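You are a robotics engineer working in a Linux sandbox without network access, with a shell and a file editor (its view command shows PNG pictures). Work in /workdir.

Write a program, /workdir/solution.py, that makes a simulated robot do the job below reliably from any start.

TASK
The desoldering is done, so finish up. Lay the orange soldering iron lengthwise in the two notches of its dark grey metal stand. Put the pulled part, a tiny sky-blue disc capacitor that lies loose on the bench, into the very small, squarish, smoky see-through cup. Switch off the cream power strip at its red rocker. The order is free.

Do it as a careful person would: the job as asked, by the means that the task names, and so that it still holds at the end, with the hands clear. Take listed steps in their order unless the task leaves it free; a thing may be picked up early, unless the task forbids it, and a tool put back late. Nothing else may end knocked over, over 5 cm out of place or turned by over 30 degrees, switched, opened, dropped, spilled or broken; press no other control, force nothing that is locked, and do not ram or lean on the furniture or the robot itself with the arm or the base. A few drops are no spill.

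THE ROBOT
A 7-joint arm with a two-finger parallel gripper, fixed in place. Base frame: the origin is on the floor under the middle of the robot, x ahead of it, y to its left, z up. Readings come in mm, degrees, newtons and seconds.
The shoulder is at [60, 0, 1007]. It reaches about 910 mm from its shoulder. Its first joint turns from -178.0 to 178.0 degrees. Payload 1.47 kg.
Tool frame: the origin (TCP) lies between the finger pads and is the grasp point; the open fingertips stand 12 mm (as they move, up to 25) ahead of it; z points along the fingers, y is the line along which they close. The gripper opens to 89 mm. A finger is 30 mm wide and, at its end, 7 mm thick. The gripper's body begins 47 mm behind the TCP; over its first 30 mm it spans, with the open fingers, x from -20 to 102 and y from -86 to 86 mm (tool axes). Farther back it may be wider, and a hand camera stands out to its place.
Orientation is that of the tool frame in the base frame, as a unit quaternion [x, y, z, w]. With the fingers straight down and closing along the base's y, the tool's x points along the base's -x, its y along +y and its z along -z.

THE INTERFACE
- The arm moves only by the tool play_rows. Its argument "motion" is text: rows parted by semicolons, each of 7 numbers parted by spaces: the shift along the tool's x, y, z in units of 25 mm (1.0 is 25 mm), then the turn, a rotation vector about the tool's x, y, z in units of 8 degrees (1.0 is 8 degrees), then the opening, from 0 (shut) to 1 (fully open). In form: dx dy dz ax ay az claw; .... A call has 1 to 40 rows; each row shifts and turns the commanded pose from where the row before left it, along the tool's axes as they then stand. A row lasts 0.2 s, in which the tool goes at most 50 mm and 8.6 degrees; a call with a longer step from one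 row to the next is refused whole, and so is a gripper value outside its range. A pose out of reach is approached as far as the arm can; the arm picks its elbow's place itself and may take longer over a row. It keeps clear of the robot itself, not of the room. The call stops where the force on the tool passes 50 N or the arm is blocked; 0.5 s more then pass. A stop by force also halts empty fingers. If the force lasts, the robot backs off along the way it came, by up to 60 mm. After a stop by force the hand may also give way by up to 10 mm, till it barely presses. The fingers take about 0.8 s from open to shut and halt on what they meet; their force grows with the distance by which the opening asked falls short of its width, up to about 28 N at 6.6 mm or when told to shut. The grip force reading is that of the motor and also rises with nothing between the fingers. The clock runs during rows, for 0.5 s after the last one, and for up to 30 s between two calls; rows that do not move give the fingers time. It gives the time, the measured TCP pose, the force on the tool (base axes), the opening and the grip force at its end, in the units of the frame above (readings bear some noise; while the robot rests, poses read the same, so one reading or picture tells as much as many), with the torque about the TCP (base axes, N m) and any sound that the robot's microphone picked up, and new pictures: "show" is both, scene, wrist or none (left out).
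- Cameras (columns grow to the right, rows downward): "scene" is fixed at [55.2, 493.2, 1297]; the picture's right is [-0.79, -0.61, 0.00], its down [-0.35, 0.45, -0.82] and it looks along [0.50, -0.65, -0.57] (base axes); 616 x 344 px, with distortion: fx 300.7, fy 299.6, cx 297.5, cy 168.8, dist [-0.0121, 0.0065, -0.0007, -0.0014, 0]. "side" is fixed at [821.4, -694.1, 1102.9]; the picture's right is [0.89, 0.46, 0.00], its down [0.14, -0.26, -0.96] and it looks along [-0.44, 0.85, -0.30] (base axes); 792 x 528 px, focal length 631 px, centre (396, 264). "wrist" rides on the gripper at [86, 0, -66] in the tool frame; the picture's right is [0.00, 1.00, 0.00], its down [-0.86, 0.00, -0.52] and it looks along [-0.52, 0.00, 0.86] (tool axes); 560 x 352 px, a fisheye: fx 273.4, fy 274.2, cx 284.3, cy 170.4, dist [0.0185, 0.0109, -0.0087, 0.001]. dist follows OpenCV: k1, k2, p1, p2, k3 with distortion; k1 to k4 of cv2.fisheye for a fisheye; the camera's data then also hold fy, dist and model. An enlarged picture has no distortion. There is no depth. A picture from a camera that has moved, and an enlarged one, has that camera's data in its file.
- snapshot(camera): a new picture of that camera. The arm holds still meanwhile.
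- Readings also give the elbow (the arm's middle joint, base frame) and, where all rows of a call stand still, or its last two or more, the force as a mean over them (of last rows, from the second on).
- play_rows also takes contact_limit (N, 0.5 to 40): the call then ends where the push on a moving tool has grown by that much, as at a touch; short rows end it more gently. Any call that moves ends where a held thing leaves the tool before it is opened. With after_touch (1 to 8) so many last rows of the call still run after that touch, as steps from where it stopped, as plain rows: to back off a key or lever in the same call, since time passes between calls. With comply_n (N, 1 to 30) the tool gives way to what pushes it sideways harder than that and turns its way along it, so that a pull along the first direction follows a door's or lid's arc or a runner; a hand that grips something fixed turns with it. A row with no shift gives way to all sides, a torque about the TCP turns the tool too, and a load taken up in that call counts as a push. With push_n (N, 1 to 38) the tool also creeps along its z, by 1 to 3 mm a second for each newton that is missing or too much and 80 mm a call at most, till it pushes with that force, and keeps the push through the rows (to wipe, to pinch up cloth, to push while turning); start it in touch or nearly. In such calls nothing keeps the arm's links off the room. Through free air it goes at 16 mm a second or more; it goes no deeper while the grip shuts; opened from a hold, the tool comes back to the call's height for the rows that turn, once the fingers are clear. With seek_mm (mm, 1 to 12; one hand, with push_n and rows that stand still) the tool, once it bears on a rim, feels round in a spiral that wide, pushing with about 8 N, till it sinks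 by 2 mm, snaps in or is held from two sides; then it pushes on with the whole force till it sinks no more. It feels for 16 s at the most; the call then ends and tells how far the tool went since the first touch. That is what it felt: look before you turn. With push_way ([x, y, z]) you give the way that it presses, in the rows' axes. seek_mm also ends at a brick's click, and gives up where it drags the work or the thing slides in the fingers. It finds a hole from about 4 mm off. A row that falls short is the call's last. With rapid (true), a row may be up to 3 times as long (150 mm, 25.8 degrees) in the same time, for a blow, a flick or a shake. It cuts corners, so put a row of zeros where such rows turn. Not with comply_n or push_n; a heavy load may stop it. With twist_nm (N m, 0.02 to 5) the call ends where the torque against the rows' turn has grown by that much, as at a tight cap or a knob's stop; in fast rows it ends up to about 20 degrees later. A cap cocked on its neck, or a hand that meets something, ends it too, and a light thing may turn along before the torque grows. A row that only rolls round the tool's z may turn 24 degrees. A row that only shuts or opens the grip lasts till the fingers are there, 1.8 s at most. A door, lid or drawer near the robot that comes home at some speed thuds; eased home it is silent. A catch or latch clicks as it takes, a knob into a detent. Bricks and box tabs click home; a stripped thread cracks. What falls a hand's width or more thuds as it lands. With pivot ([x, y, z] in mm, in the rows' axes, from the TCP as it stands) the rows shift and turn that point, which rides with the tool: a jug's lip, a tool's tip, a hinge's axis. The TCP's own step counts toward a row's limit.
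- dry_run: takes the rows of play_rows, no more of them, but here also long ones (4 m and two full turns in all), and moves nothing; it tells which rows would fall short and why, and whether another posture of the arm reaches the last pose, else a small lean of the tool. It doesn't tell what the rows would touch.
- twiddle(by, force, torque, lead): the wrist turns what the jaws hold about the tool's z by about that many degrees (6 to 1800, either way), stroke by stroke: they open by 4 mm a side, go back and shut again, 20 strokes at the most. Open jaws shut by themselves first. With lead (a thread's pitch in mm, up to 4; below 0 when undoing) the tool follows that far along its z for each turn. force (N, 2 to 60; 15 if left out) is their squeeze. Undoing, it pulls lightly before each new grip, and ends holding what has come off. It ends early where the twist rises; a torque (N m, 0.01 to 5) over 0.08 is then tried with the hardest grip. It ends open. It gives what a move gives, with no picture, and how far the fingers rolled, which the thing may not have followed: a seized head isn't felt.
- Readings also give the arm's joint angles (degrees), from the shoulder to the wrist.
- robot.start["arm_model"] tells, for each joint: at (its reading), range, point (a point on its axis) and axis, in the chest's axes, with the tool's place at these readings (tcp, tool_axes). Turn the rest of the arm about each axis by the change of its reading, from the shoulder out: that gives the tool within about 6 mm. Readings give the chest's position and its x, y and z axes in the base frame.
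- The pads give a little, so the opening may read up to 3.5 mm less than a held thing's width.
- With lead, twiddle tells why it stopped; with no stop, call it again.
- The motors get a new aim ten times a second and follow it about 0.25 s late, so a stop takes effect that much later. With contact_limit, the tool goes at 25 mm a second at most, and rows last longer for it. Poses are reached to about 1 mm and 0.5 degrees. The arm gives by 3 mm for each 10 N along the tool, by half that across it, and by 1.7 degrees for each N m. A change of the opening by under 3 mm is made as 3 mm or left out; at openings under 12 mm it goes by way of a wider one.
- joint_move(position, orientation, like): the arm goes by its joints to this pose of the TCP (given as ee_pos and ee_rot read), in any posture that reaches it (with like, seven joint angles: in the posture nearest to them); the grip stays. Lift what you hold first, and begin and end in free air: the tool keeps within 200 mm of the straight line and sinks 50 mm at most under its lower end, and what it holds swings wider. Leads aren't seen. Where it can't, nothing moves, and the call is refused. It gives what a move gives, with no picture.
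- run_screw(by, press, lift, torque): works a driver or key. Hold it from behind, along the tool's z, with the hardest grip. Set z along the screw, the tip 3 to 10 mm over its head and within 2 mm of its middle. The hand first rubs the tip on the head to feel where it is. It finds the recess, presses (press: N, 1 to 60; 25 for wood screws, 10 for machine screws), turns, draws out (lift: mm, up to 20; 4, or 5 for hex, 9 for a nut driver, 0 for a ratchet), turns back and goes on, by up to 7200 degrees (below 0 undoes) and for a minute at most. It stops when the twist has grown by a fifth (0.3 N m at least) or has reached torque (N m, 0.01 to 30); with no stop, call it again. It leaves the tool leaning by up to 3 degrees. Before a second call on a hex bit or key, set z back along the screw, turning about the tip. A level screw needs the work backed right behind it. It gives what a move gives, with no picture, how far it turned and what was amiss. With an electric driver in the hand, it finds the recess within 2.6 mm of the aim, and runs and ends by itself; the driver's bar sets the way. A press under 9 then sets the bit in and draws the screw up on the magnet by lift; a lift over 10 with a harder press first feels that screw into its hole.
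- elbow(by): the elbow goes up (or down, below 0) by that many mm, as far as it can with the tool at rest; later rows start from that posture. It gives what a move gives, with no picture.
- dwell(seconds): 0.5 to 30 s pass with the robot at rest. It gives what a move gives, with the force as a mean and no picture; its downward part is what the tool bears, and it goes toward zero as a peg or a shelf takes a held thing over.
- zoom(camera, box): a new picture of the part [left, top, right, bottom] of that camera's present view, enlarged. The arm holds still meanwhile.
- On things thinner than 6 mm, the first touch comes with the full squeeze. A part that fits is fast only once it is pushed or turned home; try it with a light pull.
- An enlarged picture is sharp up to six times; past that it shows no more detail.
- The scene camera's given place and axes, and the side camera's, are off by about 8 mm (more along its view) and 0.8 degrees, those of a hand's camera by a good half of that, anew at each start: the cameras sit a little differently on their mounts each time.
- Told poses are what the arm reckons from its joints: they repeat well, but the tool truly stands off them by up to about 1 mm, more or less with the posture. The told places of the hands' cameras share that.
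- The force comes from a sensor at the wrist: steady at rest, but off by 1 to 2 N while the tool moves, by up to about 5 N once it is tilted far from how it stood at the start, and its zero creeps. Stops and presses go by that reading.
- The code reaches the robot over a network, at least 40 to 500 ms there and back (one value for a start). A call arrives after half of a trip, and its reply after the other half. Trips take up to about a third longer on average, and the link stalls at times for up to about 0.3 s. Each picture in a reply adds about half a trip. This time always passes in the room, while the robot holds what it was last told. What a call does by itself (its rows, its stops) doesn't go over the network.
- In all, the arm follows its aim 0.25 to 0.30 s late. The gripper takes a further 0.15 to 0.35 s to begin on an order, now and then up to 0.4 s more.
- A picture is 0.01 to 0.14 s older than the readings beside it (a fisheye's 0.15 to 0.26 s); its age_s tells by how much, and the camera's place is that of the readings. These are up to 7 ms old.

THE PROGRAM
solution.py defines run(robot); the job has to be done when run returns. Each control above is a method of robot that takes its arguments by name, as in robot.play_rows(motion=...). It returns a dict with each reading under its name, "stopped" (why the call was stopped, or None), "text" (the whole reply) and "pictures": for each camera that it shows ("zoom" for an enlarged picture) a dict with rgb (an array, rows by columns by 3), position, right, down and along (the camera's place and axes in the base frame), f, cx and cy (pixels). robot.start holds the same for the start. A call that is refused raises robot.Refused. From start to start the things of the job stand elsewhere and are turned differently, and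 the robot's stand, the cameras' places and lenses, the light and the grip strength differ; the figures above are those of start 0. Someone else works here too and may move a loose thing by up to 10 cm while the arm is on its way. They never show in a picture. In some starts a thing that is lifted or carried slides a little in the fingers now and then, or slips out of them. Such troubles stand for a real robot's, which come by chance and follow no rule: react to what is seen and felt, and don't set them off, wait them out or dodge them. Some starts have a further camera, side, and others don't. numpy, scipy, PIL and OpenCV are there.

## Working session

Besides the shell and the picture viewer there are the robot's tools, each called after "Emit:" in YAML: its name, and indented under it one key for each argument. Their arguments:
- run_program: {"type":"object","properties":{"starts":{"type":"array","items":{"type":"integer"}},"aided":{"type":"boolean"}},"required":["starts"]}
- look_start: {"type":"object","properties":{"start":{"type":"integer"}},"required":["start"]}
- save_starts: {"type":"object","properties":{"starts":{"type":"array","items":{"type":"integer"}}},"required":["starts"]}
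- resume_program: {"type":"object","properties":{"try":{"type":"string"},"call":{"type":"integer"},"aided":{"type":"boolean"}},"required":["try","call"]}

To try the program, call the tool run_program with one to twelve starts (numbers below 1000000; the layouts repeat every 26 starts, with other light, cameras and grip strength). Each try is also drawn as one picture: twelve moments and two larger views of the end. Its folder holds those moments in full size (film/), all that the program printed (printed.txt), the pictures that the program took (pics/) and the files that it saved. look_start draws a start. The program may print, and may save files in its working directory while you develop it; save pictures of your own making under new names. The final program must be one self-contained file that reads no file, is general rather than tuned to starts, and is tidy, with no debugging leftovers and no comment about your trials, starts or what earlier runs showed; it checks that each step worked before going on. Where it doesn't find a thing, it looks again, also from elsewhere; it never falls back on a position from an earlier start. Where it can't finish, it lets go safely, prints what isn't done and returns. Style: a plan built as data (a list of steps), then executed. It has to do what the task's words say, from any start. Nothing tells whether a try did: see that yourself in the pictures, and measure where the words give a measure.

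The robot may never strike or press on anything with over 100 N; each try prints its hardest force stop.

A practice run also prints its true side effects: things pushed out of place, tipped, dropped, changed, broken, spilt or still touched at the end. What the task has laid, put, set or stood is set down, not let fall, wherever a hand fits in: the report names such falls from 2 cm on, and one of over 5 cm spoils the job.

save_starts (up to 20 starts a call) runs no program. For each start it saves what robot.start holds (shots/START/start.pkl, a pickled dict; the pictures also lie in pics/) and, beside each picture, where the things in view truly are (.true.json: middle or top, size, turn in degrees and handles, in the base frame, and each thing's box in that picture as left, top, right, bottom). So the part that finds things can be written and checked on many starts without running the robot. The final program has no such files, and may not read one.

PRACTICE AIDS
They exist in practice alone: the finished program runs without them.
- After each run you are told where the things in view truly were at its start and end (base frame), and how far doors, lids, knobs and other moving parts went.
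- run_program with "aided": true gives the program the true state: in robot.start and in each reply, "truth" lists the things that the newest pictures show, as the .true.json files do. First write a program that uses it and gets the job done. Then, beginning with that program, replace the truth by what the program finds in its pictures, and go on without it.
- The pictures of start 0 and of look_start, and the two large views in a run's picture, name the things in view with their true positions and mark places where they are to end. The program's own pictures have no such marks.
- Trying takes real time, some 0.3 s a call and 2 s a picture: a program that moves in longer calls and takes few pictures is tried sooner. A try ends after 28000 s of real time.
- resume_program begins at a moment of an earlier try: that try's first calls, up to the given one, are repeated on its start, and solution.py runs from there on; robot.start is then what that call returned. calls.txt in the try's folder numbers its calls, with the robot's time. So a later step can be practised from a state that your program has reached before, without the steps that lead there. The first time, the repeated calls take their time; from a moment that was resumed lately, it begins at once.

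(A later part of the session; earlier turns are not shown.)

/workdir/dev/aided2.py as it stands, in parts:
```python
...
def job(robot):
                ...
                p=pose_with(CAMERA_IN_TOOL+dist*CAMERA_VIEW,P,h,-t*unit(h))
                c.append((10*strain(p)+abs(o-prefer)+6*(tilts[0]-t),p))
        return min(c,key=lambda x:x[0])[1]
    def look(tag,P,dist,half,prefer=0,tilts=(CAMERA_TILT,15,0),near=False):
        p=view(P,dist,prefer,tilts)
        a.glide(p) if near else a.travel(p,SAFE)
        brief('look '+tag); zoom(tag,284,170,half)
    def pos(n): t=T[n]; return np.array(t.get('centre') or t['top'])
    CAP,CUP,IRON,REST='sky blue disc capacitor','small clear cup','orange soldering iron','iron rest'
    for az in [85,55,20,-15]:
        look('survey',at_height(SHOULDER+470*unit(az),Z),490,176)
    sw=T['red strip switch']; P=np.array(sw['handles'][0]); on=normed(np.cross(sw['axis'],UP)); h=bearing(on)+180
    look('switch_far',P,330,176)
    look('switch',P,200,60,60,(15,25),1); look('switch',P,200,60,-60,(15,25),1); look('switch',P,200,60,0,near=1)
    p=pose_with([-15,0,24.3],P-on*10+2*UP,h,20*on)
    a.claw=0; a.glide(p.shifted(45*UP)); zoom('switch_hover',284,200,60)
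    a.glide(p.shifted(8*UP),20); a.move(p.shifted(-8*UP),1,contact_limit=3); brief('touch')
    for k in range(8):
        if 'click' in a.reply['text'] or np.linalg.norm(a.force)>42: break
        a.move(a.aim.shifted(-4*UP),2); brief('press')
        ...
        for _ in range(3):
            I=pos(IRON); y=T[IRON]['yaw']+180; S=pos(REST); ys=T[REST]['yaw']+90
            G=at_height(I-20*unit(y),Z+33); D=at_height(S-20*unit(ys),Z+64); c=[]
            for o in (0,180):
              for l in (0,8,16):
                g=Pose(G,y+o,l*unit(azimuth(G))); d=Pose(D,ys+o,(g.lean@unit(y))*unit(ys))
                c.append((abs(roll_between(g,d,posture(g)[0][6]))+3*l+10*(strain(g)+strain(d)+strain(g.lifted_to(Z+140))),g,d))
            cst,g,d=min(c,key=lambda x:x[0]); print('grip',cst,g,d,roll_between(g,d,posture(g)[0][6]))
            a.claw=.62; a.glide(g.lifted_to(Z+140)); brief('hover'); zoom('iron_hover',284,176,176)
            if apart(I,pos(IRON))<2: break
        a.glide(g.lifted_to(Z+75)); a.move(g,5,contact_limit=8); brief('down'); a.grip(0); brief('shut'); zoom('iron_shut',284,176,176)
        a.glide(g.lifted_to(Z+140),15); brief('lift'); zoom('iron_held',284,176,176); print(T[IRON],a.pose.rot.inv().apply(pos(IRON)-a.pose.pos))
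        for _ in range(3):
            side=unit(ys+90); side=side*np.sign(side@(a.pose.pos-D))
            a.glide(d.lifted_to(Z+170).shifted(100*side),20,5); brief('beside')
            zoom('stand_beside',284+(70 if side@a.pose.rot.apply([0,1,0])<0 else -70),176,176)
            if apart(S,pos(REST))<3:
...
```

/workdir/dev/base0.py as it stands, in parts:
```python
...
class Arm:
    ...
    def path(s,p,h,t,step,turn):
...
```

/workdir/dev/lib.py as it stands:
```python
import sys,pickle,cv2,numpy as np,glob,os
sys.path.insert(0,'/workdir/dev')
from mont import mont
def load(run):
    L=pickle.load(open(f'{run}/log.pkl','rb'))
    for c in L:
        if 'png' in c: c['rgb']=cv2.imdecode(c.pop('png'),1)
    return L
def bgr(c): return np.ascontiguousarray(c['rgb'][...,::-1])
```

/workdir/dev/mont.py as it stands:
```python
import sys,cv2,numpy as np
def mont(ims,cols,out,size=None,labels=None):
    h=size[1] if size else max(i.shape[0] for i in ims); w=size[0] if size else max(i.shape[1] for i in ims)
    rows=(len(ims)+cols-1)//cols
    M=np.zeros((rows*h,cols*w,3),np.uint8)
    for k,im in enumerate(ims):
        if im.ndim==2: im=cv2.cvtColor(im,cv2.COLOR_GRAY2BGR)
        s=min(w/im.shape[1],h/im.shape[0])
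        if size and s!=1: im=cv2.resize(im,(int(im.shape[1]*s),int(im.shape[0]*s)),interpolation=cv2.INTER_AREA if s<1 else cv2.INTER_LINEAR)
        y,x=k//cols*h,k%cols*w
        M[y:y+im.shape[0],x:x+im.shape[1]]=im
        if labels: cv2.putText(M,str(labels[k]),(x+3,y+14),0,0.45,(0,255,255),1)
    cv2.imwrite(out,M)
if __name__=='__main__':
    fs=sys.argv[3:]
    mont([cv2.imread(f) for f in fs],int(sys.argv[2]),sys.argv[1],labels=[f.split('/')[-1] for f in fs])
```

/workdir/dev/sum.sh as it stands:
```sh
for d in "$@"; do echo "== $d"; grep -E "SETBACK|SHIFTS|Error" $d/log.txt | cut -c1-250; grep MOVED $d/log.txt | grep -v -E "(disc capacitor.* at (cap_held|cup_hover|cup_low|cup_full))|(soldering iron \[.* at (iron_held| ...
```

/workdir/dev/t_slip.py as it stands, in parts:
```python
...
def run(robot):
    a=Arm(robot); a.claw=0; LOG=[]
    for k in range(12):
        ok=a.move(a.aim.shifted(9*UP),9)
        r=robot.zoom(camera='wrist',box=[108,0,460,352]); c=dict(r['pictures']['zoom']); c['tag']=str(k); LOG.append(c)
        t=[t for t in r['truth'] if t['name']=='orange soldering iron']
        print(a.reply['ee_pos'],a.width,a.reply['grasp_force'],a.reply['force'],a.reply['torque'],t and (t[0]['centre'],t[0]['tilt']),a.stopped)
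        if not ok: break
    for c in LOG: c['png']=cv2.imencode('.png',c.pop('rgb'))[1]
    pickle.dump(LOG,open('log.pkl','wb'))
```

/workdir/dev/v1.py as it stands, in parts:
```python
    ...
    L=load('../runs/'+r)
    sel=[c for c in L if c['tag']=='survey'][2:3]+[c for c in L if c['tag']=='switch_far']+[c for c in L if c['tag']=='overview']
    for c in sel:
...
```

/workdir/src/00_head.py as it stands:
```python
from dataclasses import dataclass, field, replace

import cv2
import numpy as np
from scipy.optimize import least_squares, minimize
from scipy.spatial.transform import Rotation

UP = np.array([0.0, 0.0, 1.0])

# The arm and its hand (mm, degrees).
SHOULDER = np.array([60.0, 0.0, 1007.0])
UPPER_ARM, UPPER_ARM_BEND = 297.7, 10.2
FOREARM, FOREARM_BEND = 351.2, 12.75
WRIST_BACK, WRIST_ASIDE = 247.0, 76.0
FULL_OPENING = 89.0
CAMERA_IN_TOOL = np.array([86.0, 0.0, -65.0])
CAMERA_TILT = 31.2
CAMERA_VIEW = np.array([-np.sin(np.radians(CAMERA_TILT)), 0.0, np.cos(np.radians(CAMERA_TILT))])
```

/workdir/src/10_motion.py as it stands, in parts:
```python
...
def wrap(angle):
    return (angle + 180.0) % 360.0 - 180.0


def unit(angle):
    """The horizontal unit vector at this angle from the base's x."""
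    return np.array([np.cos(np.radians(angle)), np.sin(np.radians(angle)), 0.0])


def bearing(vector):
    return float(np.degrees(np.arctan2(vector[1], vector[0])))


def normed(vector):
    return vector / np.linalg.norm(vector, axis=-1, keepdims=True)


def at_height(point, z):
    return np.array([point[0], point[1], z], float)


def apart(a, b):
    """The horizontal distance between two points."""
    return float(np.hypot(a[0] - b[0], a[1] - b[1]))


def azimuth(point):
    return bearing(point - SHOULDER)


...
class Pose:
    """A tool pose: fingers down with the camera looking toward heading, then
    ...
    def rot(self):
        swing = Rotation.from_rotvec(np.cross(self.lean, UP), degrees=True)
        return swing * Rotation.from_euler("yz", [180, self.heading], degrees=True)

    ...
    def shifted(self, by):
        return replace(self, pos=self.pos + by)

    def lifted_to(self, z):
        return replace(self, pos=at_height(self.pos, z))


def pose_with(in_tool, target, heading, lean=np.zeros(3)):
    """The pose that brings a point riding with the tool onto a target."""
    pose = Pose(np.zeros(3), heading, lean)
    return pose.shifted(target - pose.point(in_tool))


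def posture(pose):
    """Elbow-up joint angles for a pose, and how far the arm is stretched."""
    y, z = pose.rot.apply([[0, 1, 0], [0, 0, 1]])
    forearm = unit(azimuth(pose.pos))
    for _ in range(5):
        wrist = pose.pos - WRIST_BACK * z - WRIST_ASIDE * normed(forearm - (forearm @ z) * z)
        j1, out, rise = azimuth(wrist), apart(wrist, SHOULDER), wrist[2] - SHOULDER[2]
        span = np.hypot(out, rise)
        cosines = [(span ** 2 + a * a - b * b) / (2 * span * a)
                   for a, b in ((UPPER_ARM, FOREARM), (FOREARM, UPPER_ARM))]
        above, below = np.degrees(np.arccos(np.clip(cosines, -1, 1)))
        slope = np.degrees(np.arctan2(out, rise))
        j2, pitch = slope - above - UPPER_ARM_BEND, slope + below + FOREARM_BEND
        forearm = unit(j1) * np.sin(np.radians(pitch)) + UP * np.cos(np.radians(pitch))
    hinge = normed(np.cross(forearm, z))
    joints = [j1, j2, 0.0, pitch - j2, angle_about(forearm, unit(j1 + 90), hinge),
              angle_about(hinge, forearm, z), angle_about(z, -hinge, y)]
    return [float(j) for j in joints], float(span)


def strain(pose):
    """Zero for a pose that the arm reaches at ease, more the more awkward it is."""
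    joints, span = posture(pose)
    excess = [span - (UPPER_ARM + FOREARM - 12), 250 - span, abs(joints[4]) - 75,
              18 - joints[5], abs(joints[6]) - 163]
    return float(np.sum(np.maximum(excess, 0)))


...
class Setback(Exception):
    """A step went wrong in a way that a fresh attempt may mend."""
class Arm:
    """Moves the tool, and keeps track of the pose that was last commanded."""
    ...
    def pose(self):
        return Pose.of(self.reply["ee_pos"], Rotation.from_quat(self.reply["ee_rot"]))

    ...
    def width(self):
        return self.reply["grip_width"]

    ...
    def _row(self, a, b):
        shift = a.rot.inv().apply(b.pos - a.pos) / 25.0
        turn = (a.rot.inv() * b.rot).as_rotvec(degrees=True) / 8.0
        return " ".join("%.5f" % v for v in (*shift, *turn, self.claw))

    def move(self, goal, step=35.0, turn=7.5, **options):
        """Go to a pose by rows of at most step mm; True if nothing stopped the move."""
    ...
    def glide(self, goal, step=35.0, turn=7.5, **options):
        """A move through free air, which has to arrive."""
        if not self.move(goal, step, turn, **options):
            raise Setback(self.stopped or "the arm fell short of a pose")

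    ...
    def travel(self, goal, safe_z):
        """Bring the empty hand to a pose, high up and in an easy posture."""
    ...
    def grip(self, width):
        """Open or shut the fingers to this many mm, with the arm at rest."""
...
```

```bash
cd /workdir && cat > dev/t_cord.py <<'E'
import pickle,builtins
OUT=open('log.txt','w')
def print(*a): builtins.print(*a,file=OUT,flush=True)
LOG=[]
CARRY=int("ZZZ"); STEP=14
def run(robot):
    try: job(robot)
    except Exception as e:
        import traceback; print(traceback.format_exc()); builtins.print('EXC',repr(e))
    for c in LOG: c['png']=cv2.imencode('.png',c.pop('rgb'))[1]
    pickle.dump(LOG,open('log.pkl','wb'))
def follow(a,path):
    for first in range(0,len(path),40):
        part=[a.aim]+path[first:first+40]
        a.reply=a.robot.play_rows(motion=";".join(a._row(p,q) for p,q in zip(part,part[1:])))
        a.aim=part[-1]
        if a.stopped or np.linalg.norm(a.pose.pos-a.aim.pos)>6:
            a.aim=a.pose; raise Setback(a.stopped or 'short')
def swing(g,d,facing,roll,pivot,n):
    out=[]
    A=g.pos+pivot*unit(g.heading+facing); B=d.pos+pivot*unit(d.heading+facing)
    for t in np.arange(n+1)/n:
        h=g.heading+roll*t
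        out.append(Pose(A+(B-A)*t-pivot*unit(h+facing),h))
    return out
def job(robot):
    a=Arm(robot); T={}; T0={}; Z=720; SAFE=Z+170
    def brief(tag):
        r=a.reply
        print(tag,r['time_s'],r['ee_pos'],'F',r['force'],'w',r['grip_width'],'J',np.round(r['joint angles']).astype(int).tolist())
    def upd(r):
        for t in r.get('truth') or []:
            T[t['name']]=t; T0.setdefault(t['name'],t)
    upd(robot.start)
    def zoom(tag,u,v,half):
        u=np.clip(u,half,560-half); v=np.clip(v,half,352-half)
        r=robot.zoom(camera='wrist',box=[int(u-half),int(v-half),int(u+half),int(v+half)])
        c=dict(r['pictures']['zoom']); c.update(tag=tag,tcp=a.pose.pos,quat=a.pose.rot.as_quat(),truth=r.get('truth'),joints=a.reply['joint angles'],width=a.width)
        LOG.append(c); upd(c)
    def view(P,dist,prefer=0,tilts=(CAMERA_TILT,15,0)):
        c=[]
        for t in tilts:
            for o in range(-150,151,15):
                h=azimuth(P)+180+o
                p=pose_with(CAMERA_IN_TOOL+dist*CAMERA_VIEW,P,h,-t*unit(h))
                c.append((10*strain(p)+abs(o-prefer)+6*(tilts[0]-t),p))
        return min(c,key=lambda x:x[0])[1]
    def look(tag,P,dist,half,prefer=0,tilts=(CAMERA_TILT,15,0),near=False):
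        p=view(P,dist,prefer,tilts)
        a.glide(p) if near else a.travel(p,SAFE)
        zoom(tag,284,170,half)
    def pos(n): t=T[n]; return np.array(t.get('centre') or t['top'])
    IRON,REST='orange soldering iron','iron rest'
    for az in [30,70]:
        look('survey',at_height(SHOULDER+470*unit(az),Z),490,176)
    sw=T['red strip switch']; P=np.array(sw['handles'][0]); on=normed(np.cross(sw['axis'],UP))
    look('before',P+60*on+80*np.array(sw['axis']),330,176)
    anchor=P+42*np.array(sw['axis'])
    for attempt in range(8):
      try:
        a.claw=1
        if attempt: look('iron',pos(IRON),400,176)
        I=pos(IRON); y=T[IRON]['yaw']+180; S=pos(REST); ys=T[REST]['yaw']+90
        G=at_height(I-20*unit(y),Z+CARRY); D=at_height(S-20*unit(ys),Z+CARRY); c=[]
        for o in (0,180):
          for roll in (wrap(ys-y),wrap(ys-y)-360*np.sign(wrap(ys-y))):
            for pivot in (-130,-65,0):
                g=Pose(G,y+o); d=Pose(D,ys+o); path=swing(g,d,o,roll,pivot,24)
                j7=np.array([posture(p)[0][6] for p in path])
                if np.abs(np.diff(j7)).max()>90: continue
                far=max(apart(p.pos-170*unit(p.heading+o),anchor) for p in path)
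                c.append((far+.3*abs(roll)+10*max(strain(p) for p in path),far,g,d,o,roll,pivot))
        c.sort(key=lambda x:x[0]); print([(round(x[0]),round(x[1]),x[4],round(x[5]),x[6]) for x in c])
        _,far,g,d,o,roll,pivot=c[0]
        print('ends',apart(G-170*unit(y),anchor),apart(D-170*unit(ys),anchor))
        a.claw=.62; a.travel(g.lifted_to(Z+140),SAFE); zoom('iron_hover',284,176,176)
        a.glide(g.lifted_to(Z+75)); a.move(g.lifted_to(Z+29),5,contact_limit=8); brief('down'); a.grip(0); brief('shut')
        a.glide(g,12); brief('lift'); zoom('iron_held',284,176,176)
        p=swing(g,d,o,roll,pivot,24); n=int(max(sum(np.linalg.norm(u.pos-v.pos) for u,v in zip(p,p[1:]))/STEP,abs(roll)/4,1))
        follow(a,swing(g,d,o,roll,pivot,n)[1:]); brief('over'); zoom('stand_hover',284,176,176)
        a.glide(d.lifted_to(Z+96),10);  zoom('stand_low',284,176,176); print(T[IRON],a.pose.rot.inv().apply(pos(IRON)-a.pose.pos))
        a.glide(d.lifted_to(Z+78),10); a.move(d.lifted_to(Z+46),1.5,contact_limit=3); brief('seat')
        a.grip(49); a.glide(a.aim.shifted(90*UP),15); a.claw=1
        look('done',S,320,140); break
      except Setback as e: print('SETBACK',e); brief('')
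    look('overview',P+60*on+80*np.array(sw['axis']),330,176)
    look('overview',at_height((S+P)/2,Z),490,176)
    out=[]
    for n,t in T.items():
        if n in (IRON,) or 'cord' in n or 'centre' not in t: continue
        d=np.linalg.norm(np.array(t['centre'])-T0[n]['centre']); r=abs(wrap(t.get('yaw',0)-T0[n].get('yaw',0)))
        if d>5 or r>5: out.append((n.split()[-1],round(d),round(r)))
    print('SHIFTS',out,'iron',(pos(IRON)-pos(REST)).tolist(),wrap(T[IRON]['yaw']+90-T[REST]['yaw']),T[IRON]['tilt'])
E
cat src/00_head.py src/10_motion.py dev/t_cord.py | sed 's/ZZZ/125/' > solution.py
```

```text
(no output)
```

Emit:
run_program:
  starts: [31,18,16,8,21,20]
  aided: true

```text
start 31: the program ran to its end; ended at 46 s after 29 calls; force stops 0; side effects: none; picture: runs/013_start31/film.png
truly, at the start (base frame, mm): orange soldering iron middle [585.0, 323.0, 736.0], turned -88.0 degrees; iron rest top [474.0, 397.0, 752.0], turned 152.0 degrees; sky blue disc capacitor middle [651.0, -54.0, 722.0], turned -93.0 degrees; small clear cup middle [450.0, -212.0, 730.0], turned -110.0 degrees; red strip switch middle [768.0, 109.0, 751.0], turned to 12.0 degrees (shut -12.0, open 12.0); soldering iron rest middle [469.0, 386.0, 753.0], turned 152.0 degrees; black remote control middle [671.0, 167.0, 729.0], turned -11.0 degrees; cut-off white plug middle [705.0, 285.0, 727.0], turned -121.0 degrees; black iron plug middle [776.0, 151.0, 743.0], turned -93.0 degrees
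truly, at the end (base frame, mm): orange soldering iron middle [476.0, 401.0, 768.0], turned 61.0 degrees; iron rest top [474.0, 397.0, 752.0], turned 152.0 degrees; sky blue disc capacitor middle [651.0, -54.0, 722.0], turned -93.0 degrees; small clear cup middle [450.0, -212.0, 730.0], turned -110.0 degrees; red strip switch middle [768.0, 109.0, 751.0], turned to 12.0 degrees (shut -12.0, open 12.0); soldering iron cord middle [721.0, 281.0, 741.0]; black remote control middle [671.0, 167.0, 729.0], turned -11.0 degrees; cut-off white plug middle [706.0, 291.0, 727.0], turned -128.0 degrees; black iron plug middle [776.0, 151.0, 743.0], turned -93.0 degrees; soldering iron rest middle [469.0, 386.0, 753.0], turned 152.0 degrees
truly, parts that move: red strip switch turns from -12 (shut) to 12 (open) degrees: 12 at the start, 12 to 12 on the way, 12 at the end

start 18: the program ran to its end; ended at 48 s after 29 calls; force stops 0; side effects: none; picture: runs/013_start18/film.png
truly, at the start (base frame, mm): orange soldering iron middle [580.0, 289.0, 736.0], turned 85.0 degrees; iron rest top [446.0, 415.0, 752.0], turned -39.0 degrees; sky blue disc capacitor middle [642.0, -9.0, 722.0], turned -96.0 degrees; small clear cup middle [505.0, -89.0, 730.0], turned -71.0 degrees; red strip switch middle [768.0, 147.0, 751.0], turned to 12.0 degrees (shut -12.0, open 12.0); soldering iron rest middle [453.0, 425.0, 753.0], turned -39.0 degrees
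truly, at the end (base frame, mm): orange soldering iron middle [446.0, 416.0, 768.0], turned -128.0 degrees; iron rest top [446.0, 415.0, 752.0], turned -39.0 degrees; sky blue disc capacitor middle [642.0, -9.0, 722.0], turned -96.0 degrees; small clear cup middle [505.0, -89.0, 730.0], turned -71.0 degrees; red strip switch middle [768.0, 147.0, 751.0], turned to 12.0 degrees (shut -12.0, open 12.0); soldering iron cord middle [665.0, 320.0, 745.0]; black remote control middle [674.0, 210.0, 729.0], turned -14.0 degrees; cut-off white plug middle [716.0, 326.0, 727.0], turned -124.0 degrees; black iron plug middle [778.0, 188.0, 743.0], turned -96.0 degrees; soldering iron rest middle [453.0, 425.0, 753.0], turned -39.0 degrees
truly, parts that move: red strip switch turns from -12 (shut) to 12 (open) degrees: 12 at the start, 12 to 12 on the way, 12 at the end

start 16: the program ran to its end; ended at 38 s after 29 calls; force stops 0; side effects: none; picture: runs/013_start16/film.png
truly, at the start (base frame, mm): orange soldering iron middle [403.0, 432.0, 736.0], turned 109.0 degrees; iron rest top [261.0, 512.0, 752.0], turned -172.0 degrees; sky blue disc capacitor middle [524.0, 91.0, 722.0], turned -89.0 degrees; small clear cup middle [256.0, -49.0, 730.0], turned -39.0 degrees; red strip switch middle [628.0, 262.0, 751.0], turned to 12.0 degrees (shut -12.0, open 12.0); soldering iron rest middle [263.0, 501.0, 753.0], turned -172.0 degrees
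truly, at the end (base frame, mm): orange soldering iron middle [261.0, 513.0, 768.0], turned 98.0 degrees; iron rest top [261.0, 512.0, 752.0], turned -172.0 degrees; sky blue disc capacitor middle [524.0, 91.0, 722.0], turned -89.0 degrees; small clear cup middle [256.0, -49.0, 730.0], turned -39.0 degrees; red strip switch middle [628.0, 262.0, 751.0], turned to 12.0 degrees (shut -12.0, open 12.0); soldering iron cord middle [547.0, 449.0, 746.0]; black remote control middle [527.0, 312.0, 729.0], turned -7.0 degrees; cut-off white plug middle [553.0, 433.0, 727.0], turned -117.0 degrees; black iron plug middle [633.0, 304.0, 743.0], turned -89.0 degrees; soldering iron rest middle [263.0, 501.0, 753.0], turned -172.0 degrees
truly, parts that move: red strip switch turns from -12 (shut) to 12 (open) degrees: 12 at the start, 12 to 12 on the way, 12 at the end

start 8: the program ran to its end; ended at 49 s after 30 calls; force stops 0; side effects: none; picture: runs/013_start8/film.png
truly, at the start (base frame, mm): orange soldering iron middle [564.0, 348.0, 736.0], turned 88.0 degrees; iron rest top [465.0, 298.0, 752.0], turned -12.0 degrees; sky blue disc capacitor middle [641.0, 15.0, 722.0], turned -93.0 degrees; small clear cup middle [514.0, 65.0, 730.0], turned -125.0 degrees; red strip switch middle [758.0, 177.0, 751.0], turned to 12.0 degrees (shut -12.0, open 12.0); small flux brush middle [619.0, -119.0, 724.0], turned -91.0 degrees; flux tin lid middle [673.0, -121.0, 739.0], turned -93.0 degrees; tin of flux paste middle [673.0, -121.0, 730.0], turned -93.0 degrees
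truly, at the end (base frame, mm): orange soldering iron middle [464.0, 299.0, 769.0], turned -101.0 degrees; iron rest top [465.0, 298.0, 752.0], turned -11.0 degrees; sky blue disc capacitor middle [641.0, 15.0, 722.0], turned -93.0 degrees; small clear cup middle [514.0, 65.0, 730.0], turned -125.0 degrees; red strip switch middle [758.0, 177.0, 751.0], turned to 12.0 degrees (shut -12.0, open 12.0); black remote control middle [661.0, 235.0, 729.0], turned -11.0 degrees; soldering iron cord middle [740.0, 239.0, 740.0]; black iron plug middle [766.0, 218.0, 743.0], turned -93.0 degrees; soldering iron rest middle [468.0, 310.0, 753.0], turned -11.0 degrees; cut-off white plug middle [696.0, 353.0, 727.0], turned -121.0 degrees
truly, parts that move: red strip switch turns from -12 (shut) to 12 (open) degrees: 12 at the start, 12 to 12 on the way, 12 at the end

start 21: the program ran to its end; ended at 51 s after 29 calls; force stops 0; side effects: none; picture: runs/013_start21/film.png
truly, at the start (base frame, mm): orange soldering iron middle [32.0, 598.0, 738.0], turned -130.0 degrees; iron rest top [144.0, 399.0, 752.0], turned 30.0 degrees; sky blue disc capacitor middle [498.0, 405.0, 722.0], turned -40.0 degrees; small clear cup middle [510.0, 207.0, 730.0], turned -141.0 degrees; red strip switch middle [440.0, 597.0, 751.0], turned to 12.0 degrees (shut -12.0, open 12.0); soldering iron rest middle [138.0, 410.0, 753.0], turned 30.0 degrees
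truly, at the end (base frame, mm): orange soldering iron middle [142.0, 401.0, 768.0], turned -60.0 degrees; iron rest top [143.0, 399.0, 752.0], turned 30.0 degrees; sky blue disc capacitor middle [498.0, 405.0, 722.0], turned -40.0 degrees; small clear cup middle [510.0, 207.0, 730.0], turned -141.0 degrees; red strip switch middle [440.0, 597.0, 751.0], turned to 12.0 degrees (shut -12.0, open 12.0); soldering iron cord middle [234.0, 558.0, 738.0]; black remote control middle [335.0, 554.0, 729.0], turned 42.0 degrees; soldering iron rest middle [137.0, 409.0, 753.0], turned 30.0 degrees; black iron plug middle [411.0, 628.0, 743.0], turned -40.0 degrees; cut-off white plug middle [262.0, 653.0, 727.0], turned -68.0 degrees
truly, parts that move: red strip switch turns from -12 (shut) to 12 (open) degrees: 12 at the start, 12 to 12 on the way, 12 at the end

start 20: the program ran to its end; ended at 41 s after 29 calls; force stops 0; side effects: none; picture: runs/013_start20/film.png
truly, at the start (base frame, mm): orange soldering iron middle [582.0, 469.0, 736.0], turned -87.0 degrees; iron rest top [407.0, 542.0, 752.0], turned -20.0 degrees; sky blue disc capacitor middle [663.0, 107.0, 722.0], turned -87.0 degrees; small clear cup middle [514.0, -80.0, 730.0], turned 17.0 degrees; red strip switch middle [761.0, 281.0, 751.0], turned to 12.0 degrees (shut -12.0, open 12.0); soldering iron rest middle [411.0, 554.0, 753.0], turned -20.0 degrees; black remote control middle [658.0, 328.0, 729.0], turned -5.0 degrees; cut-off white plug middle [679.0, 449.0, 727.0], turned -115.0 degrees
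truly, at the end (base frame, mm): orange soldering iron middle [404.0, 534.0, 768.0], turned -109.0 degrees; iron rest top [407.0, 542.0, 752.0], turned -20.0 degrees; sky blue disc capacitor middle [663.0, 107.0, 722.0], turned -87.0 degrees; small clear cup middle [514.0, -80.0, 730.0], turned 17.0 degrees; red strip switch middle [761.0, 281.0, 751.0], turned to 12.0 degrees (shut -12.0, open 12.0); black remote control middle [651.0, 329.0, 729.0], turned -11.0 degrees; soldering iron cord middle [678.0, 299.0, 739.0]; cut-off white plug middle [679.0, 449.0, 727.0], turned -115.0 degrees; black iron plug middle [764.0, 324.0, 743.0], turned -87.0 degrees; soldering iron rest middle [412.0, 553.0, 753.0], turned -20.0 degrees
truly, parts that move: red strip switch turns from -12 (shut) to 12 (open) degrees: 12 at the start, 12 to 12 on the way, 12 at the end
```

```bash
cd /workdir && for r in runs/013*; do echo $r; grep -E "^(\[|ends|SHIFTS|SETB|over|Trace|.*Error)" $r/log.txt | cut -c1-260; done
```

```text
runs/013_start16
[(562, 558, 0, -11, -130), (562, 558, 0, -11, -65), (562, 558, 0, -11, 0), (562, 558, 180, -11, -130), (562, 558, 180, -11, -65), (562, 558, 180, -11, 0)]
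ends 420.7456724281649 558.4431897138354
over 22.8 [258.3, 532.5, 845.2] F [0.4, -0.4, -1.4] w 27.2 J [66, 26, 4, 103, -2, 51, -26]
SHIFTS [('board', 14, 6), ('wire', 13, 0)] iron [0.0, 1.0, 16.0] 0.0 1
runs/013_start18
[(498, 454, 180, 146, -130), (502, 458, 180, 146, -65), (536, 492, 180, 146, 0), (648, 454, 0, -214, -130), (648, 454, 0, -214, -65), (648, 454, 0, -214, 0)]
ends 339.52133354945045 454.07397283990076
over 30.9 [432.5, 399.7, 846.3] F [0.3, 0.1, -1.6] w 27.1 J [20, 25, 30, 108, -16, 50, 7]
SHIFTS [('board', 15, 17), ('wire', 13, 0), ('offcut', 69, 0), ('plate', 56, 50), ('offcut', 7, 0), ('window', 7, 5), ('offcut', 6, 0)] iron [0.0, 1.0, 16.0] 1.0 3
runs/013_start20
[(426, 419, 180, -23, -130), (426, 419, 180, -23, -65), (426, 419, 180, -23, 0), (466, 419, 0, -23, -130), (466, 419, 0, -23, -65), (466, 419, 0, -23, 0)]
ends 173.15172917559076 419.4197531633206
over 23.4 [400.1, 522.2, 845.3] F [-0.1, 0.2, -1.0] w 27.2 J [57, 37, 0, 86, 0, 58, -13]
SHIFTS [('control', 7, 6)] iron [-3.0, -8.0, 16.0] 1.0 2
runs/013_start21
[(548, 527, 180, 70, -65), (548, 527, 180, 70, -130), (548, 527, 180, 70, 0), (618, 531, 0, -290, -65), (635, 548, 0, -290, 0), (1239, 527, 0, -290, -130)]
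ends 527.0149324069274 424.9318007864332
over 28.1 [152.9, 381.3, 843.9] F [-0.3, 0.7, -1.8] w 28.0 J [71, -3, 5, 143, 1, 40, -44]
SHIFTS [('board', 6, 4), ('wire', 8, 0), ('offcut', 16, 0), ('plate', 17, 14)] iron [-1.0, 2.0, 16.0] 0.0 3
runs/013_start31
[(508, 463, 0, 150, -130), (508, 463, 0, 150, -65), (508, 463, 0, 150, 0), (530, 467, 180, -210, -65), (576, 513, 180, -210, 0), (680, 463, 180, -210, -130)]
ends 180.35798551276966 463.05501885310673
over 29.3 [482.5, 414.9, 845.5] F [0.0, -0.3, -1.6] w 26.7 J [24, 33, 25, 95, -16, 55, -7]
SHIFTS [('plug', 6, 7)] iron [2.0, 4.0, 16.0] -1.0 4
runs/013_start8
[(423, 372, 180, 170, -130), (429, 372, 0, -190, -130), (429, 372, 0, -190, -65), (429, 372, 0, -190, 0), (429, 378, 180, 170, -65), (487, 436, 180, 170, 0)]
ends 371.6528168557026 352.60191400396326
over 32.3 [461.3, 278.2, 844.7] F [0.9, 0.1, -1.5] w 27.2 J [2, 16, 34, 122, -12, 46, -34]
SHIFTS [('board', 16, 17), ('wire', 15, 0), ('offcut', 18, 0), ('window', 16, 7), ('offcut', 14, 0)] iron [-1.0, 1.0, 17.0] 0.0 4
```

```bash
cd /workdir/dev && cat > v1.py <<'E'
from lib import *
ims=[];lab=[]
for r in sys.argv[1:]:
    L=load('../runs/'+r)
    sel=[c for c in L if c['tag']=='before']+[c for c in L if c['tag']=='overview']+[c for c in L if c['tag']=='stand_low']
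    for c in sel:
        im=bgr(c); ims.append(np.clip((im/255.)**.55*255,0,255).astype(np.uint8)); lab.append(r+c['tag'])
mont(ims,4,'m.png',(440,440),lab)
E
python3 v1.py 013_start18 013_start8 013_start31
```

```text
(no output)
```

View /workdir/dev/m.png

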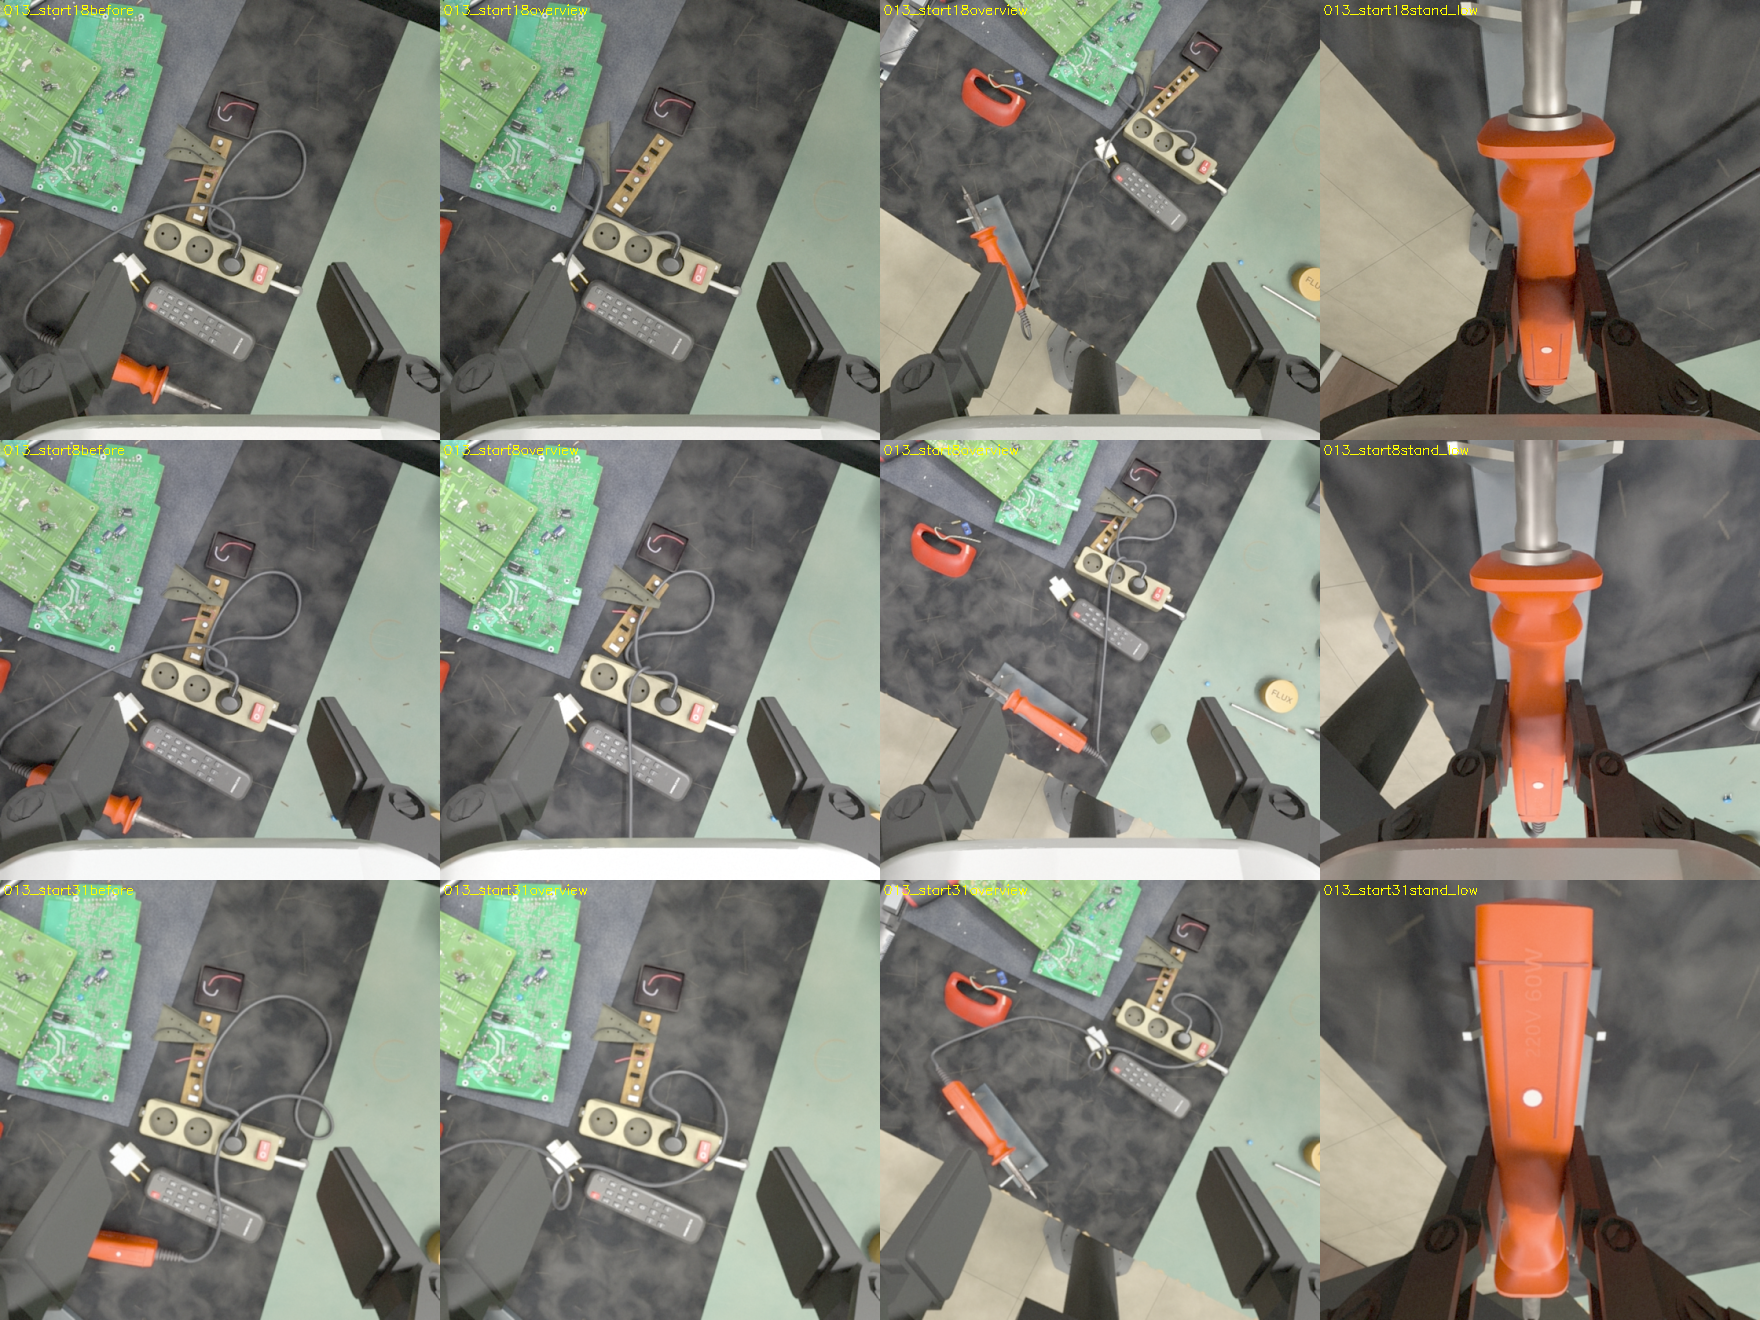

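```bash
cd /workdir && cat src/00_head.py src/10_motion.py dev/t_cord.py | sed 's/ZZZ/300/' > solution.py
```

```text
(no output)
```

Emit:
run_program:
  starts: [31,18,16,8,21]
  aided: true

```text
start 31: the program ran to its end; ended at 51 s after 29 calls; force stops 0; side effects: none; picture: runs/014_start31/film.png
truly, at the start (base frame, mm): orange soldering iron middle [585.0, 323.0, 736.0], turned -88.0 degrees; iron rest top [474.0, 397.0, 752.0], turned 152.0 degrees; sky blue disc capacitor middle [651.0, -54.0, 722.0], turned -93.0 degrees; small clear cup middle [450.0, -212.0, 730.0], turned -110.0 degrees; red strip switch middle [768.0, 109.0, 751.0], turned to 12.0 degrees (shut -12.0, open 12.0); soldering iron rest middle [469.0, 386.0, 753.0], turned 152.0 degrees; black remote control middle [671.0, 167.0, 729.0], turned -11.0 degrees; cut-off white plug middle [705.0, 285.0, 727.0], turned -121.0 degrees; black iron plug middle [776.0, 151.0, 743.0], turned -93.0 degrees
truly, at the end (base frame, mm): orange soldering iron middle [474.0, 404.0, 770.0], turned 63.0 degrees; iron rest top [474.0, 397.0, 752.0], turned 152.0 degrees; sky blue disc capacitor middle [651.0, -54.0, 722.0], turned -93.0 degrees; small clear cup middle [450.0, -212.0, 730.0], turned -110.0 degrees; red strip switch middle [768.0, 109.0, 751.0], turned to 12.0 degrees (shut -12.0, open 12.0); soldering iron cord middle [695.0, 310.0, 739.0]; black remote control middle [671.0, 167.0, 729.0], turned -11.0 degrees; cut-off white plug middle [705.0, 285.0, 727.0], turned -121.0 degrees; black iron plug middle [776.0, 151.0, 743.0], turned -93.0 degrees; soldering iron rest middle [469.0, 386.0, 753.0], turned 152.0 degrees
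truly, parts that move: red strip switch turns from -12 (shut) to 12 (open) degrees: 12 at the start, 12 to 12 on the way, 12 at the end

start 18: the program ran to its end; ended at 55 s after 29 calls; force stops 0; side effects: none; picture: runs/014_start18/film.png
truly, at the start (base frame, mm): orange soldering iron middle [580.0, 289.0, 736.0], turned 85.0 degrees; iron rest top [446.0, 415.0, 752.0], turned -39.0 degrees; sky blue disc capacitor middle [642.0, -9.0, 722.0], turned -96.0 degrees; small clear cup middle [505.0, -89.0, 730.0], turned -71.0 degrees; red strip switch middle [768.0, 147.0, 751.0], turned to 12.0 degrees (shut -12.0, open 12.0); soldering iron rest middle [453.0, 425.0, 753.0], turned -39.0 degrees
truly, at the end (base frame, mm): orange soldering iron middle [445.0, 415.0, 768.0], turned -129.0 degrees; iron rest top [446.0, 415.0, 752.0], turned -39.0 degrees; sky blue disc capacitor middle [642.0, -9.0, 722.0], turned -96.0 degrees; small clear cup middle [505.0, -89.0, 730.0], turned -71.0 degrees; red strip switch middle [768.0, 147.0, 751.0], turned to 12.0 degrees (shut -12.0, open 12.0); soldering iron cord middle [617.0, 238.0, 738.0]; black remote control middle [674.0, 210.0, 729.0], turned -14.0 degrees; cut-off white plug middle [716.0, 326.0, 727.0], turned -124.0 degrees; black iron plug middle [778.0, 188.0, 743.0], turned -96.0 degrees; soldering iron rest middle [453.0, 425.0, 753.0], turned -39.0 degrees
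truly, parts that move: red strip switch turns from -12 (shut) to 12 (open) degrees: 12 at the start, 12 to 12 on the way, 12 at the end

start 16: the program ran to its end; ended at 47 s after 29 calls; force stops 0; side effects: none; picture: runs/014_start16/film.png
truly, at the start (base frame, mm): orange soldering iron middle [403.0, 432.0, 736.0], turned 109.0 degrees; iron rest top [261.0, 512.0, 752.0], turned -172.0 degrees; sky blue disc capacitor middle [524.0, 91.0, 722.0], turned -89.0 degrees; small clear cup middle [256.0, -49.0, 730.0], turned -39.0 degrees; red strip switch middle [628.0, 262.0, 751.0], turned to 12.0 degrees (shut -12.0, open 12.0); soldering iron rest middle [263.0, 501.0, 753.0], turned -172.0 degrees
truly, at the end (base frame, mm): orange soldering iron middle [260.0, 512.0, 768.0], turned 98.0 degrees; iron rest top [261.0, 512.0, 752.0], turned -172.0 degrees; sky blue disc capacitor middle [524.0, 91.0, 722.0], turned -89.0 degrees; small clear cup middle [256.0, -49.0, 730.0], turned -39.0 degrees; red strip switch middle [628.0, 262.0, 751.0], turned to 12.0 degrees (shut -12.0, open 12.0); black remote control middle [527.0, 312.0, 729.0], turned -7.0 degrees; soldering iron cord middle [551.0, 476.0, 743.0]; cut-off white plug middle [553.0, 432.0, 727.0], turned -117.0 degrees; black iron plug middle [633.0, 304.0, 743.0], turned -89.0 degrees; soldering iron rest middle [262.0, 501.0, 753.0], turned -172.0 degrees
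truly, parts that move: red strip switch turns from -12 (shut) to 12 (open) degrees: 12 at the start, 12 to 12 on the way, 12 at the end

start 8: the program ran to its end; ended at 57 s after 30 calls; force stops 0; side effects: none; picture: runs/014_start8/film.png
truly, at the start (base frame, mm): orange soldering iron middle [564.0, 348.0, 736.0], turned 88.0 degrees; iron rest top [465.0, 298.0, 752.0], turned -12.0 degrees; sky blue disc capacitor middle [641.0, 15.0, 722.0], turned -93.0 degrees; small clear cup middle [514.0, 65.0, 730.0], turned -125.0 degrees; red strip switch middle [758.0, 177.0, 751.0], turned to 12.0 degrees (shut -12.0, open 12.0); small flux brush middle [619.0, -119.0, 724.0], turned -91.0 degrees; flux tin lid middle [673.0, -121.0, 739.0], turned -93.0 degrees; tin of flux paste middle [673.0, -121.0, 730.0], turned -93.0 degrees
truly, at the end (base frame, mm): orange soldering iron middle [465.0, 297.0, 768.0], turned -102.0 degrees; iron rest top [465.0, 298.0, 752.0], turned -12.0 degrees; sky blue disc capacitor middle [641.0, 15.0, 722.0], turned -93.0 degrees; small clear cup middle [514.0, 65.0, 730.0], turned -125.0 degrees; red strip switch middle [758.0, 177.0, 751.0], turned to 12.0 degrees (shut -12.0, open 12.0); soldering iron cord middle [690.0, 240.0, 745.0]; black remote control middle [661.0, 235.0, 729.0], turned -11.0 degrees; black iron plug middle [766.0, 218.0, 743.0], turned -93.0 degrees; soldering iron rest middle [467.0, 310.0, 753.0], turned -12.0 degrees; cut-off white plug middle [696.0, 353.0, 727.0], turned -121.0 degrees
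truly, parts that move: red strip switch turns from -12 (shut) to 12 (open) degrees: 12 at the start, 12 to 12 on the way, 12 at the end

start 21: the program ran to its end; ended at 59 s after 29 calls; force stops 0; side effects: none; picture: runs/014_start21/film.png
truly, at the start (base frame, mm): orange soldering iron middle [32.0, 598.0, 738.0], turned -130.0 degrees; iron rest top [144.0, 399.0, 752.0], turned 30.0 degrees; sky blue disc capacitor middle [498.0, 405.0, 722.0], turned -40.0 degrees; small clear cup middle [510.0, 207.0, 730.0], turned -141.0 degrees; red strip switch middle [440.0, 597.0, 751.0], turned to 12.0 degrees (shut -12.0, open 12.0); soldering iron rest middle [138.0, 410.0, 753.0], turned 30.0 degrees
truly, at the end (base frame, mm): orange soldering iron middle [144.0, 402.0, 769.0], turned -60.0 degrees; iron rest top [144.0, 399.0, 752.0], turned 30.0 degrees; sky blue disc capacitor middle [498.0, 405.0, 722.0], turned -40.0 degrees; small clear cup middle [510.0, 207.0, 730.0], turned -141.0 degrees; red strip switch middle [440.0, 597.0, 751.0], turned to 12.0 degrees (shut -12.0, open 12.0); soldering iron cord middle [301.0, 561.0, 740.0]; black remote control middle [335.0, 554.0, 729.0], turned 42.0 degrees; soldering iron rest middle [138.0, 410.0, 753.0], turned 30.0 degrees; black iron plug middle [411.0, 628.0, 743.0], turned -40.0 degrees; cut-off white plug middle [261.0, 653.0, 727.0], turned -68.0 degrees
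truly, parts that move: red strip switch turns from -12 (shut) to 12 (open) degrees: 12 at the start, 12 to 12 on the way, 12 at the end
```

```bash
cd /workdir && for r in runs/014*; do echo $r; grep -E "^(SHIFTS|SETB|Trace|.*Error)" $r/log.txt | cut -c1-260; done
```

```text
runs/014_start16
SHIFTS [('board', 17, 2), ('wire', 17, 0), ('offcut', 12, 0), ('plate', 10, 9), ('offcut', 9, 0), ('window', 9, 4), ('offcut', 7, 0)] iron [-1.0, 0.0, 16.0] 0.0 3
runs/014_start18
SHIFTS [('board', 52, 8), ('wire', 55, 0), ('offcut', 16, 0), ('plate', 12, 12), ('offcut', 24, 0), ('window', 26, 30), ('offcut', 15, 0)] iron [-1.0, 0.0, 16.0] 0.0 4
runs/014_start21
SHIFTS [('offcut', 5, 0), ('plate', 6, 5)] iron [0.0, 3.0, 17.0] 0.0 24
runs/014_start31
SHIFTS [] iron [0.0, 7.0, 18.0] 1.0 31
runs/014_start8
SHIFTS [('board', 10, 12), ('wire', 8, 0), ('offcut', 59, 0), ('plate', 63, 55), ('offcut', 13, 0), ('window', 12, 6), ('offcut', 11, 0)] iron [0.0, -1.0, 16.0] 0.0 1
```

```bash
cd /workdir/dev && cat > lay.py <<'E'
from lib import *
exec(open('../src/00_head.py').read()); exec(open('../src/10_motion.py').read())
runs=sorted(glob.glob('../runs/009*')+glob.glob('../runs/010*')+glob.glob('../runs/008*'))
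out={}
for r in runs:
    n=int(r.split('start')[1])%26
    L=pickle.load(open(r+'/log.pkl','rb')); T={}
    for c in L:
        for t in c['truth'] or []: T.setdefault(t['name'],t)
    out[n]=T
pickle.dump(out,open('layouts.pkl','wb'))
for n in sorted(out):
    T=out[n]; I=np.array(T['orange soldering iron']['centre']); y=T['orange soldering iron']['yaw']+180
    S=np.array(T['iron rest']['top']); ys=T['iron rest']['yaw']+90; A=np.array(T['red strip switch']['centre'])
    G=I-20*unit(y); D=S-20*unit(ys); e0=I-143*unit(y); e1=S-143*unit(ys)
    a0=wrap(y-bearing(e0-A)); a1=wrap(ys-bearing(e1-A)); roll=a1-a0+wrap(bearing(e1-A)-bearing(e0-A))
    js=[]
    for o in (0,180):
        j=wrap(180+azimuth(G)-y-o); js.append((round(j),round(j+azimuth(D)-azimuth(G)-roll)))
    print(n,'a0 %4d a1 %4d roll %4d'%(a0,a1,roll),js,'best',min(max(map(abs,j)) for j in js),'dist %d %d'%(apart(e0,A),apart(e1,A)),'r %d %d'%(apart(G,SHOULDER),apart(D,SHOULDER)))
import json
s=pickle.load(open('../shots/0/start.pkl','rb')); print([j['range'] for j in s['arm_model']['joints']] if 'joints' in s['arm_model'] else s['arm_model'])
E
python3 lay.py
```

```text
0 a0  -72 a1 -106 roll   12 [(123, 95), (-57, -85)] best 85 dist 177 388 r 630 346
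1 a0  -72 a1  -44 roll   18 [(126, 123), (-54, -57)] best 57 dist 176 291 r 577 534
2 a0   99 a1  -59 roll -147 [(4, 162), (-176, -18)] best 162 dist 329 393 r 508 681
3 a0  -72 a1  116 roll  162 [(124, -28), (-56, -208)] best 124 dist 178 398 r 563 438
4 a0 -139 a1 -122 roll   57 [(-131, -196), (49, -16)] best 49 dist 481 410 r 704 481
5 a0  -66 a1  123 roll  150 [(118, -18), (-62, -198)] best 118 dist 191 472 r 606 592
6 a0 -148 a1  -99 roll  100 [(-135, -265), (45, -85)] best 85 dist 525 274 r 504 418
7 a0 -137 a1  104 roll  251 [(-139, -403), (41, -223)] best 223 dist 446 346 r 639 403
8 a0  146 a1 -105 roll -190 [(-52, 137), (128, 317)] best 137 dist 366 323 r 624 488
9 a0   80 a1 -125 roll -107 [(49, 137), (-131, -43)] best 131 dist 335 376 r 666 341
10 a0 -144 a1  106 roll  232 [(-134, -383), (46, -203)] best 203 dist 473 294 r 457 386
11 a0  -47 a1 -121 roll  -23 [(151, 168), (-29, -12)] best 29 dist 317 402 r 709 408
12 a0  161 a1  -14 roll -199 [(-105, 109), (75, 289)] best 109 dist 447 276 r 354 548
13 a0  -72 a1 -152 roll  -83 [(127, 225), (-53, 45)] best 53 dist 177 521 r 645 514
14 a0  -71 a1 -122 roll  -27 [(124, 156), (-56, -24)] best 56 dist 176 419 r 607 390
15 a0  -71 a1   11 roll   67 [(133, 72), (-47, -108)] best 108 dist 177 202 r 701 612
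16 a0  157 a1  143 roll  -10 [(-56, -28), (124, 152)] best 56 dist 408 550 r 562 567
17 a0  137 a1  119 roll    1 [(-48, -46), (132, 134)] best 48 dist 330 373 r 619 497
18 a0  143 a1 -108 roll -214 [(-54, 176), (126, 356)] best 176 dist 334 440 r 606 546
19 a0 -124 a1   94 roll  139 [(135, 26), (-45, -154)] best 135 dist 273 423 r 424 560
20 a0  -72 a1  -92 roll  -23 [(128, 167), (-52, -13)] best 52 dist 177 422 r 689 624
21 a0 -142 a1 -115 roll   69 [(-136, -224), (44, -44)] best 44 dist 511 392 r 584 393
22 a0 -146 a1 -126 roll   65 [(-140, -227), (40, -47)] best 47 dist 488 332 r 575 477
23 a0  -72 a1  -25 roll   51 [(122, 74), (-58, -106)] best 106 dist 177 214 r 622 483
24 a0  163 a1  105 roll  -14 [(-39, -54), (141, 126)] best 54 dist 613 327 r 685 318
25 a0  -63 a1  -72 roll    3 [(129, 128), (-51, -52)] best 52 dist 270 331 r 594 503
{'at': [-53.29, -30.47, -0.25, 130.42, -0.18, 80.12, 126.56], 'range': [[-175.0, 175.0], [-116.0, 118.0], [-175.0, 175.0], [-3.0, 181.0], [-175.0, 175.0], [-95.0, 178.0], [-175.0, 175.0]], 'point': [[60.0, 0.0, 0.0], [60.0, 0.0, 0.0], [-28.8, 119.1, 252.5], [-1.9, 82.7, 279.2], [206.6, -199.3, 296.3], [206.6, -199.3, 296.3], [251.7, -260.3, 199.2]], 'axis': [[0.0, 0.0, 1.0], [0.8017, 0.5977, 0.0], [-0.3031, 0.4066, 0.8619], [0.8039, 0.5948, 0.0022], [0.5861, -0.7916, -0.1727], [0.8036, 0.5952, -0.0009], [-0.0014, 0.0004, -1.0]], 'slides': [False, False, False, False, False, False, False], 'tcp': [251.5, -260.2, 49.4], 'tool_axes': [[-1.0, 0.0006, 0.0014], [0.0006, 1.0, 0.0004], [-0.0014, 0.0004, -1.0]]}
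```

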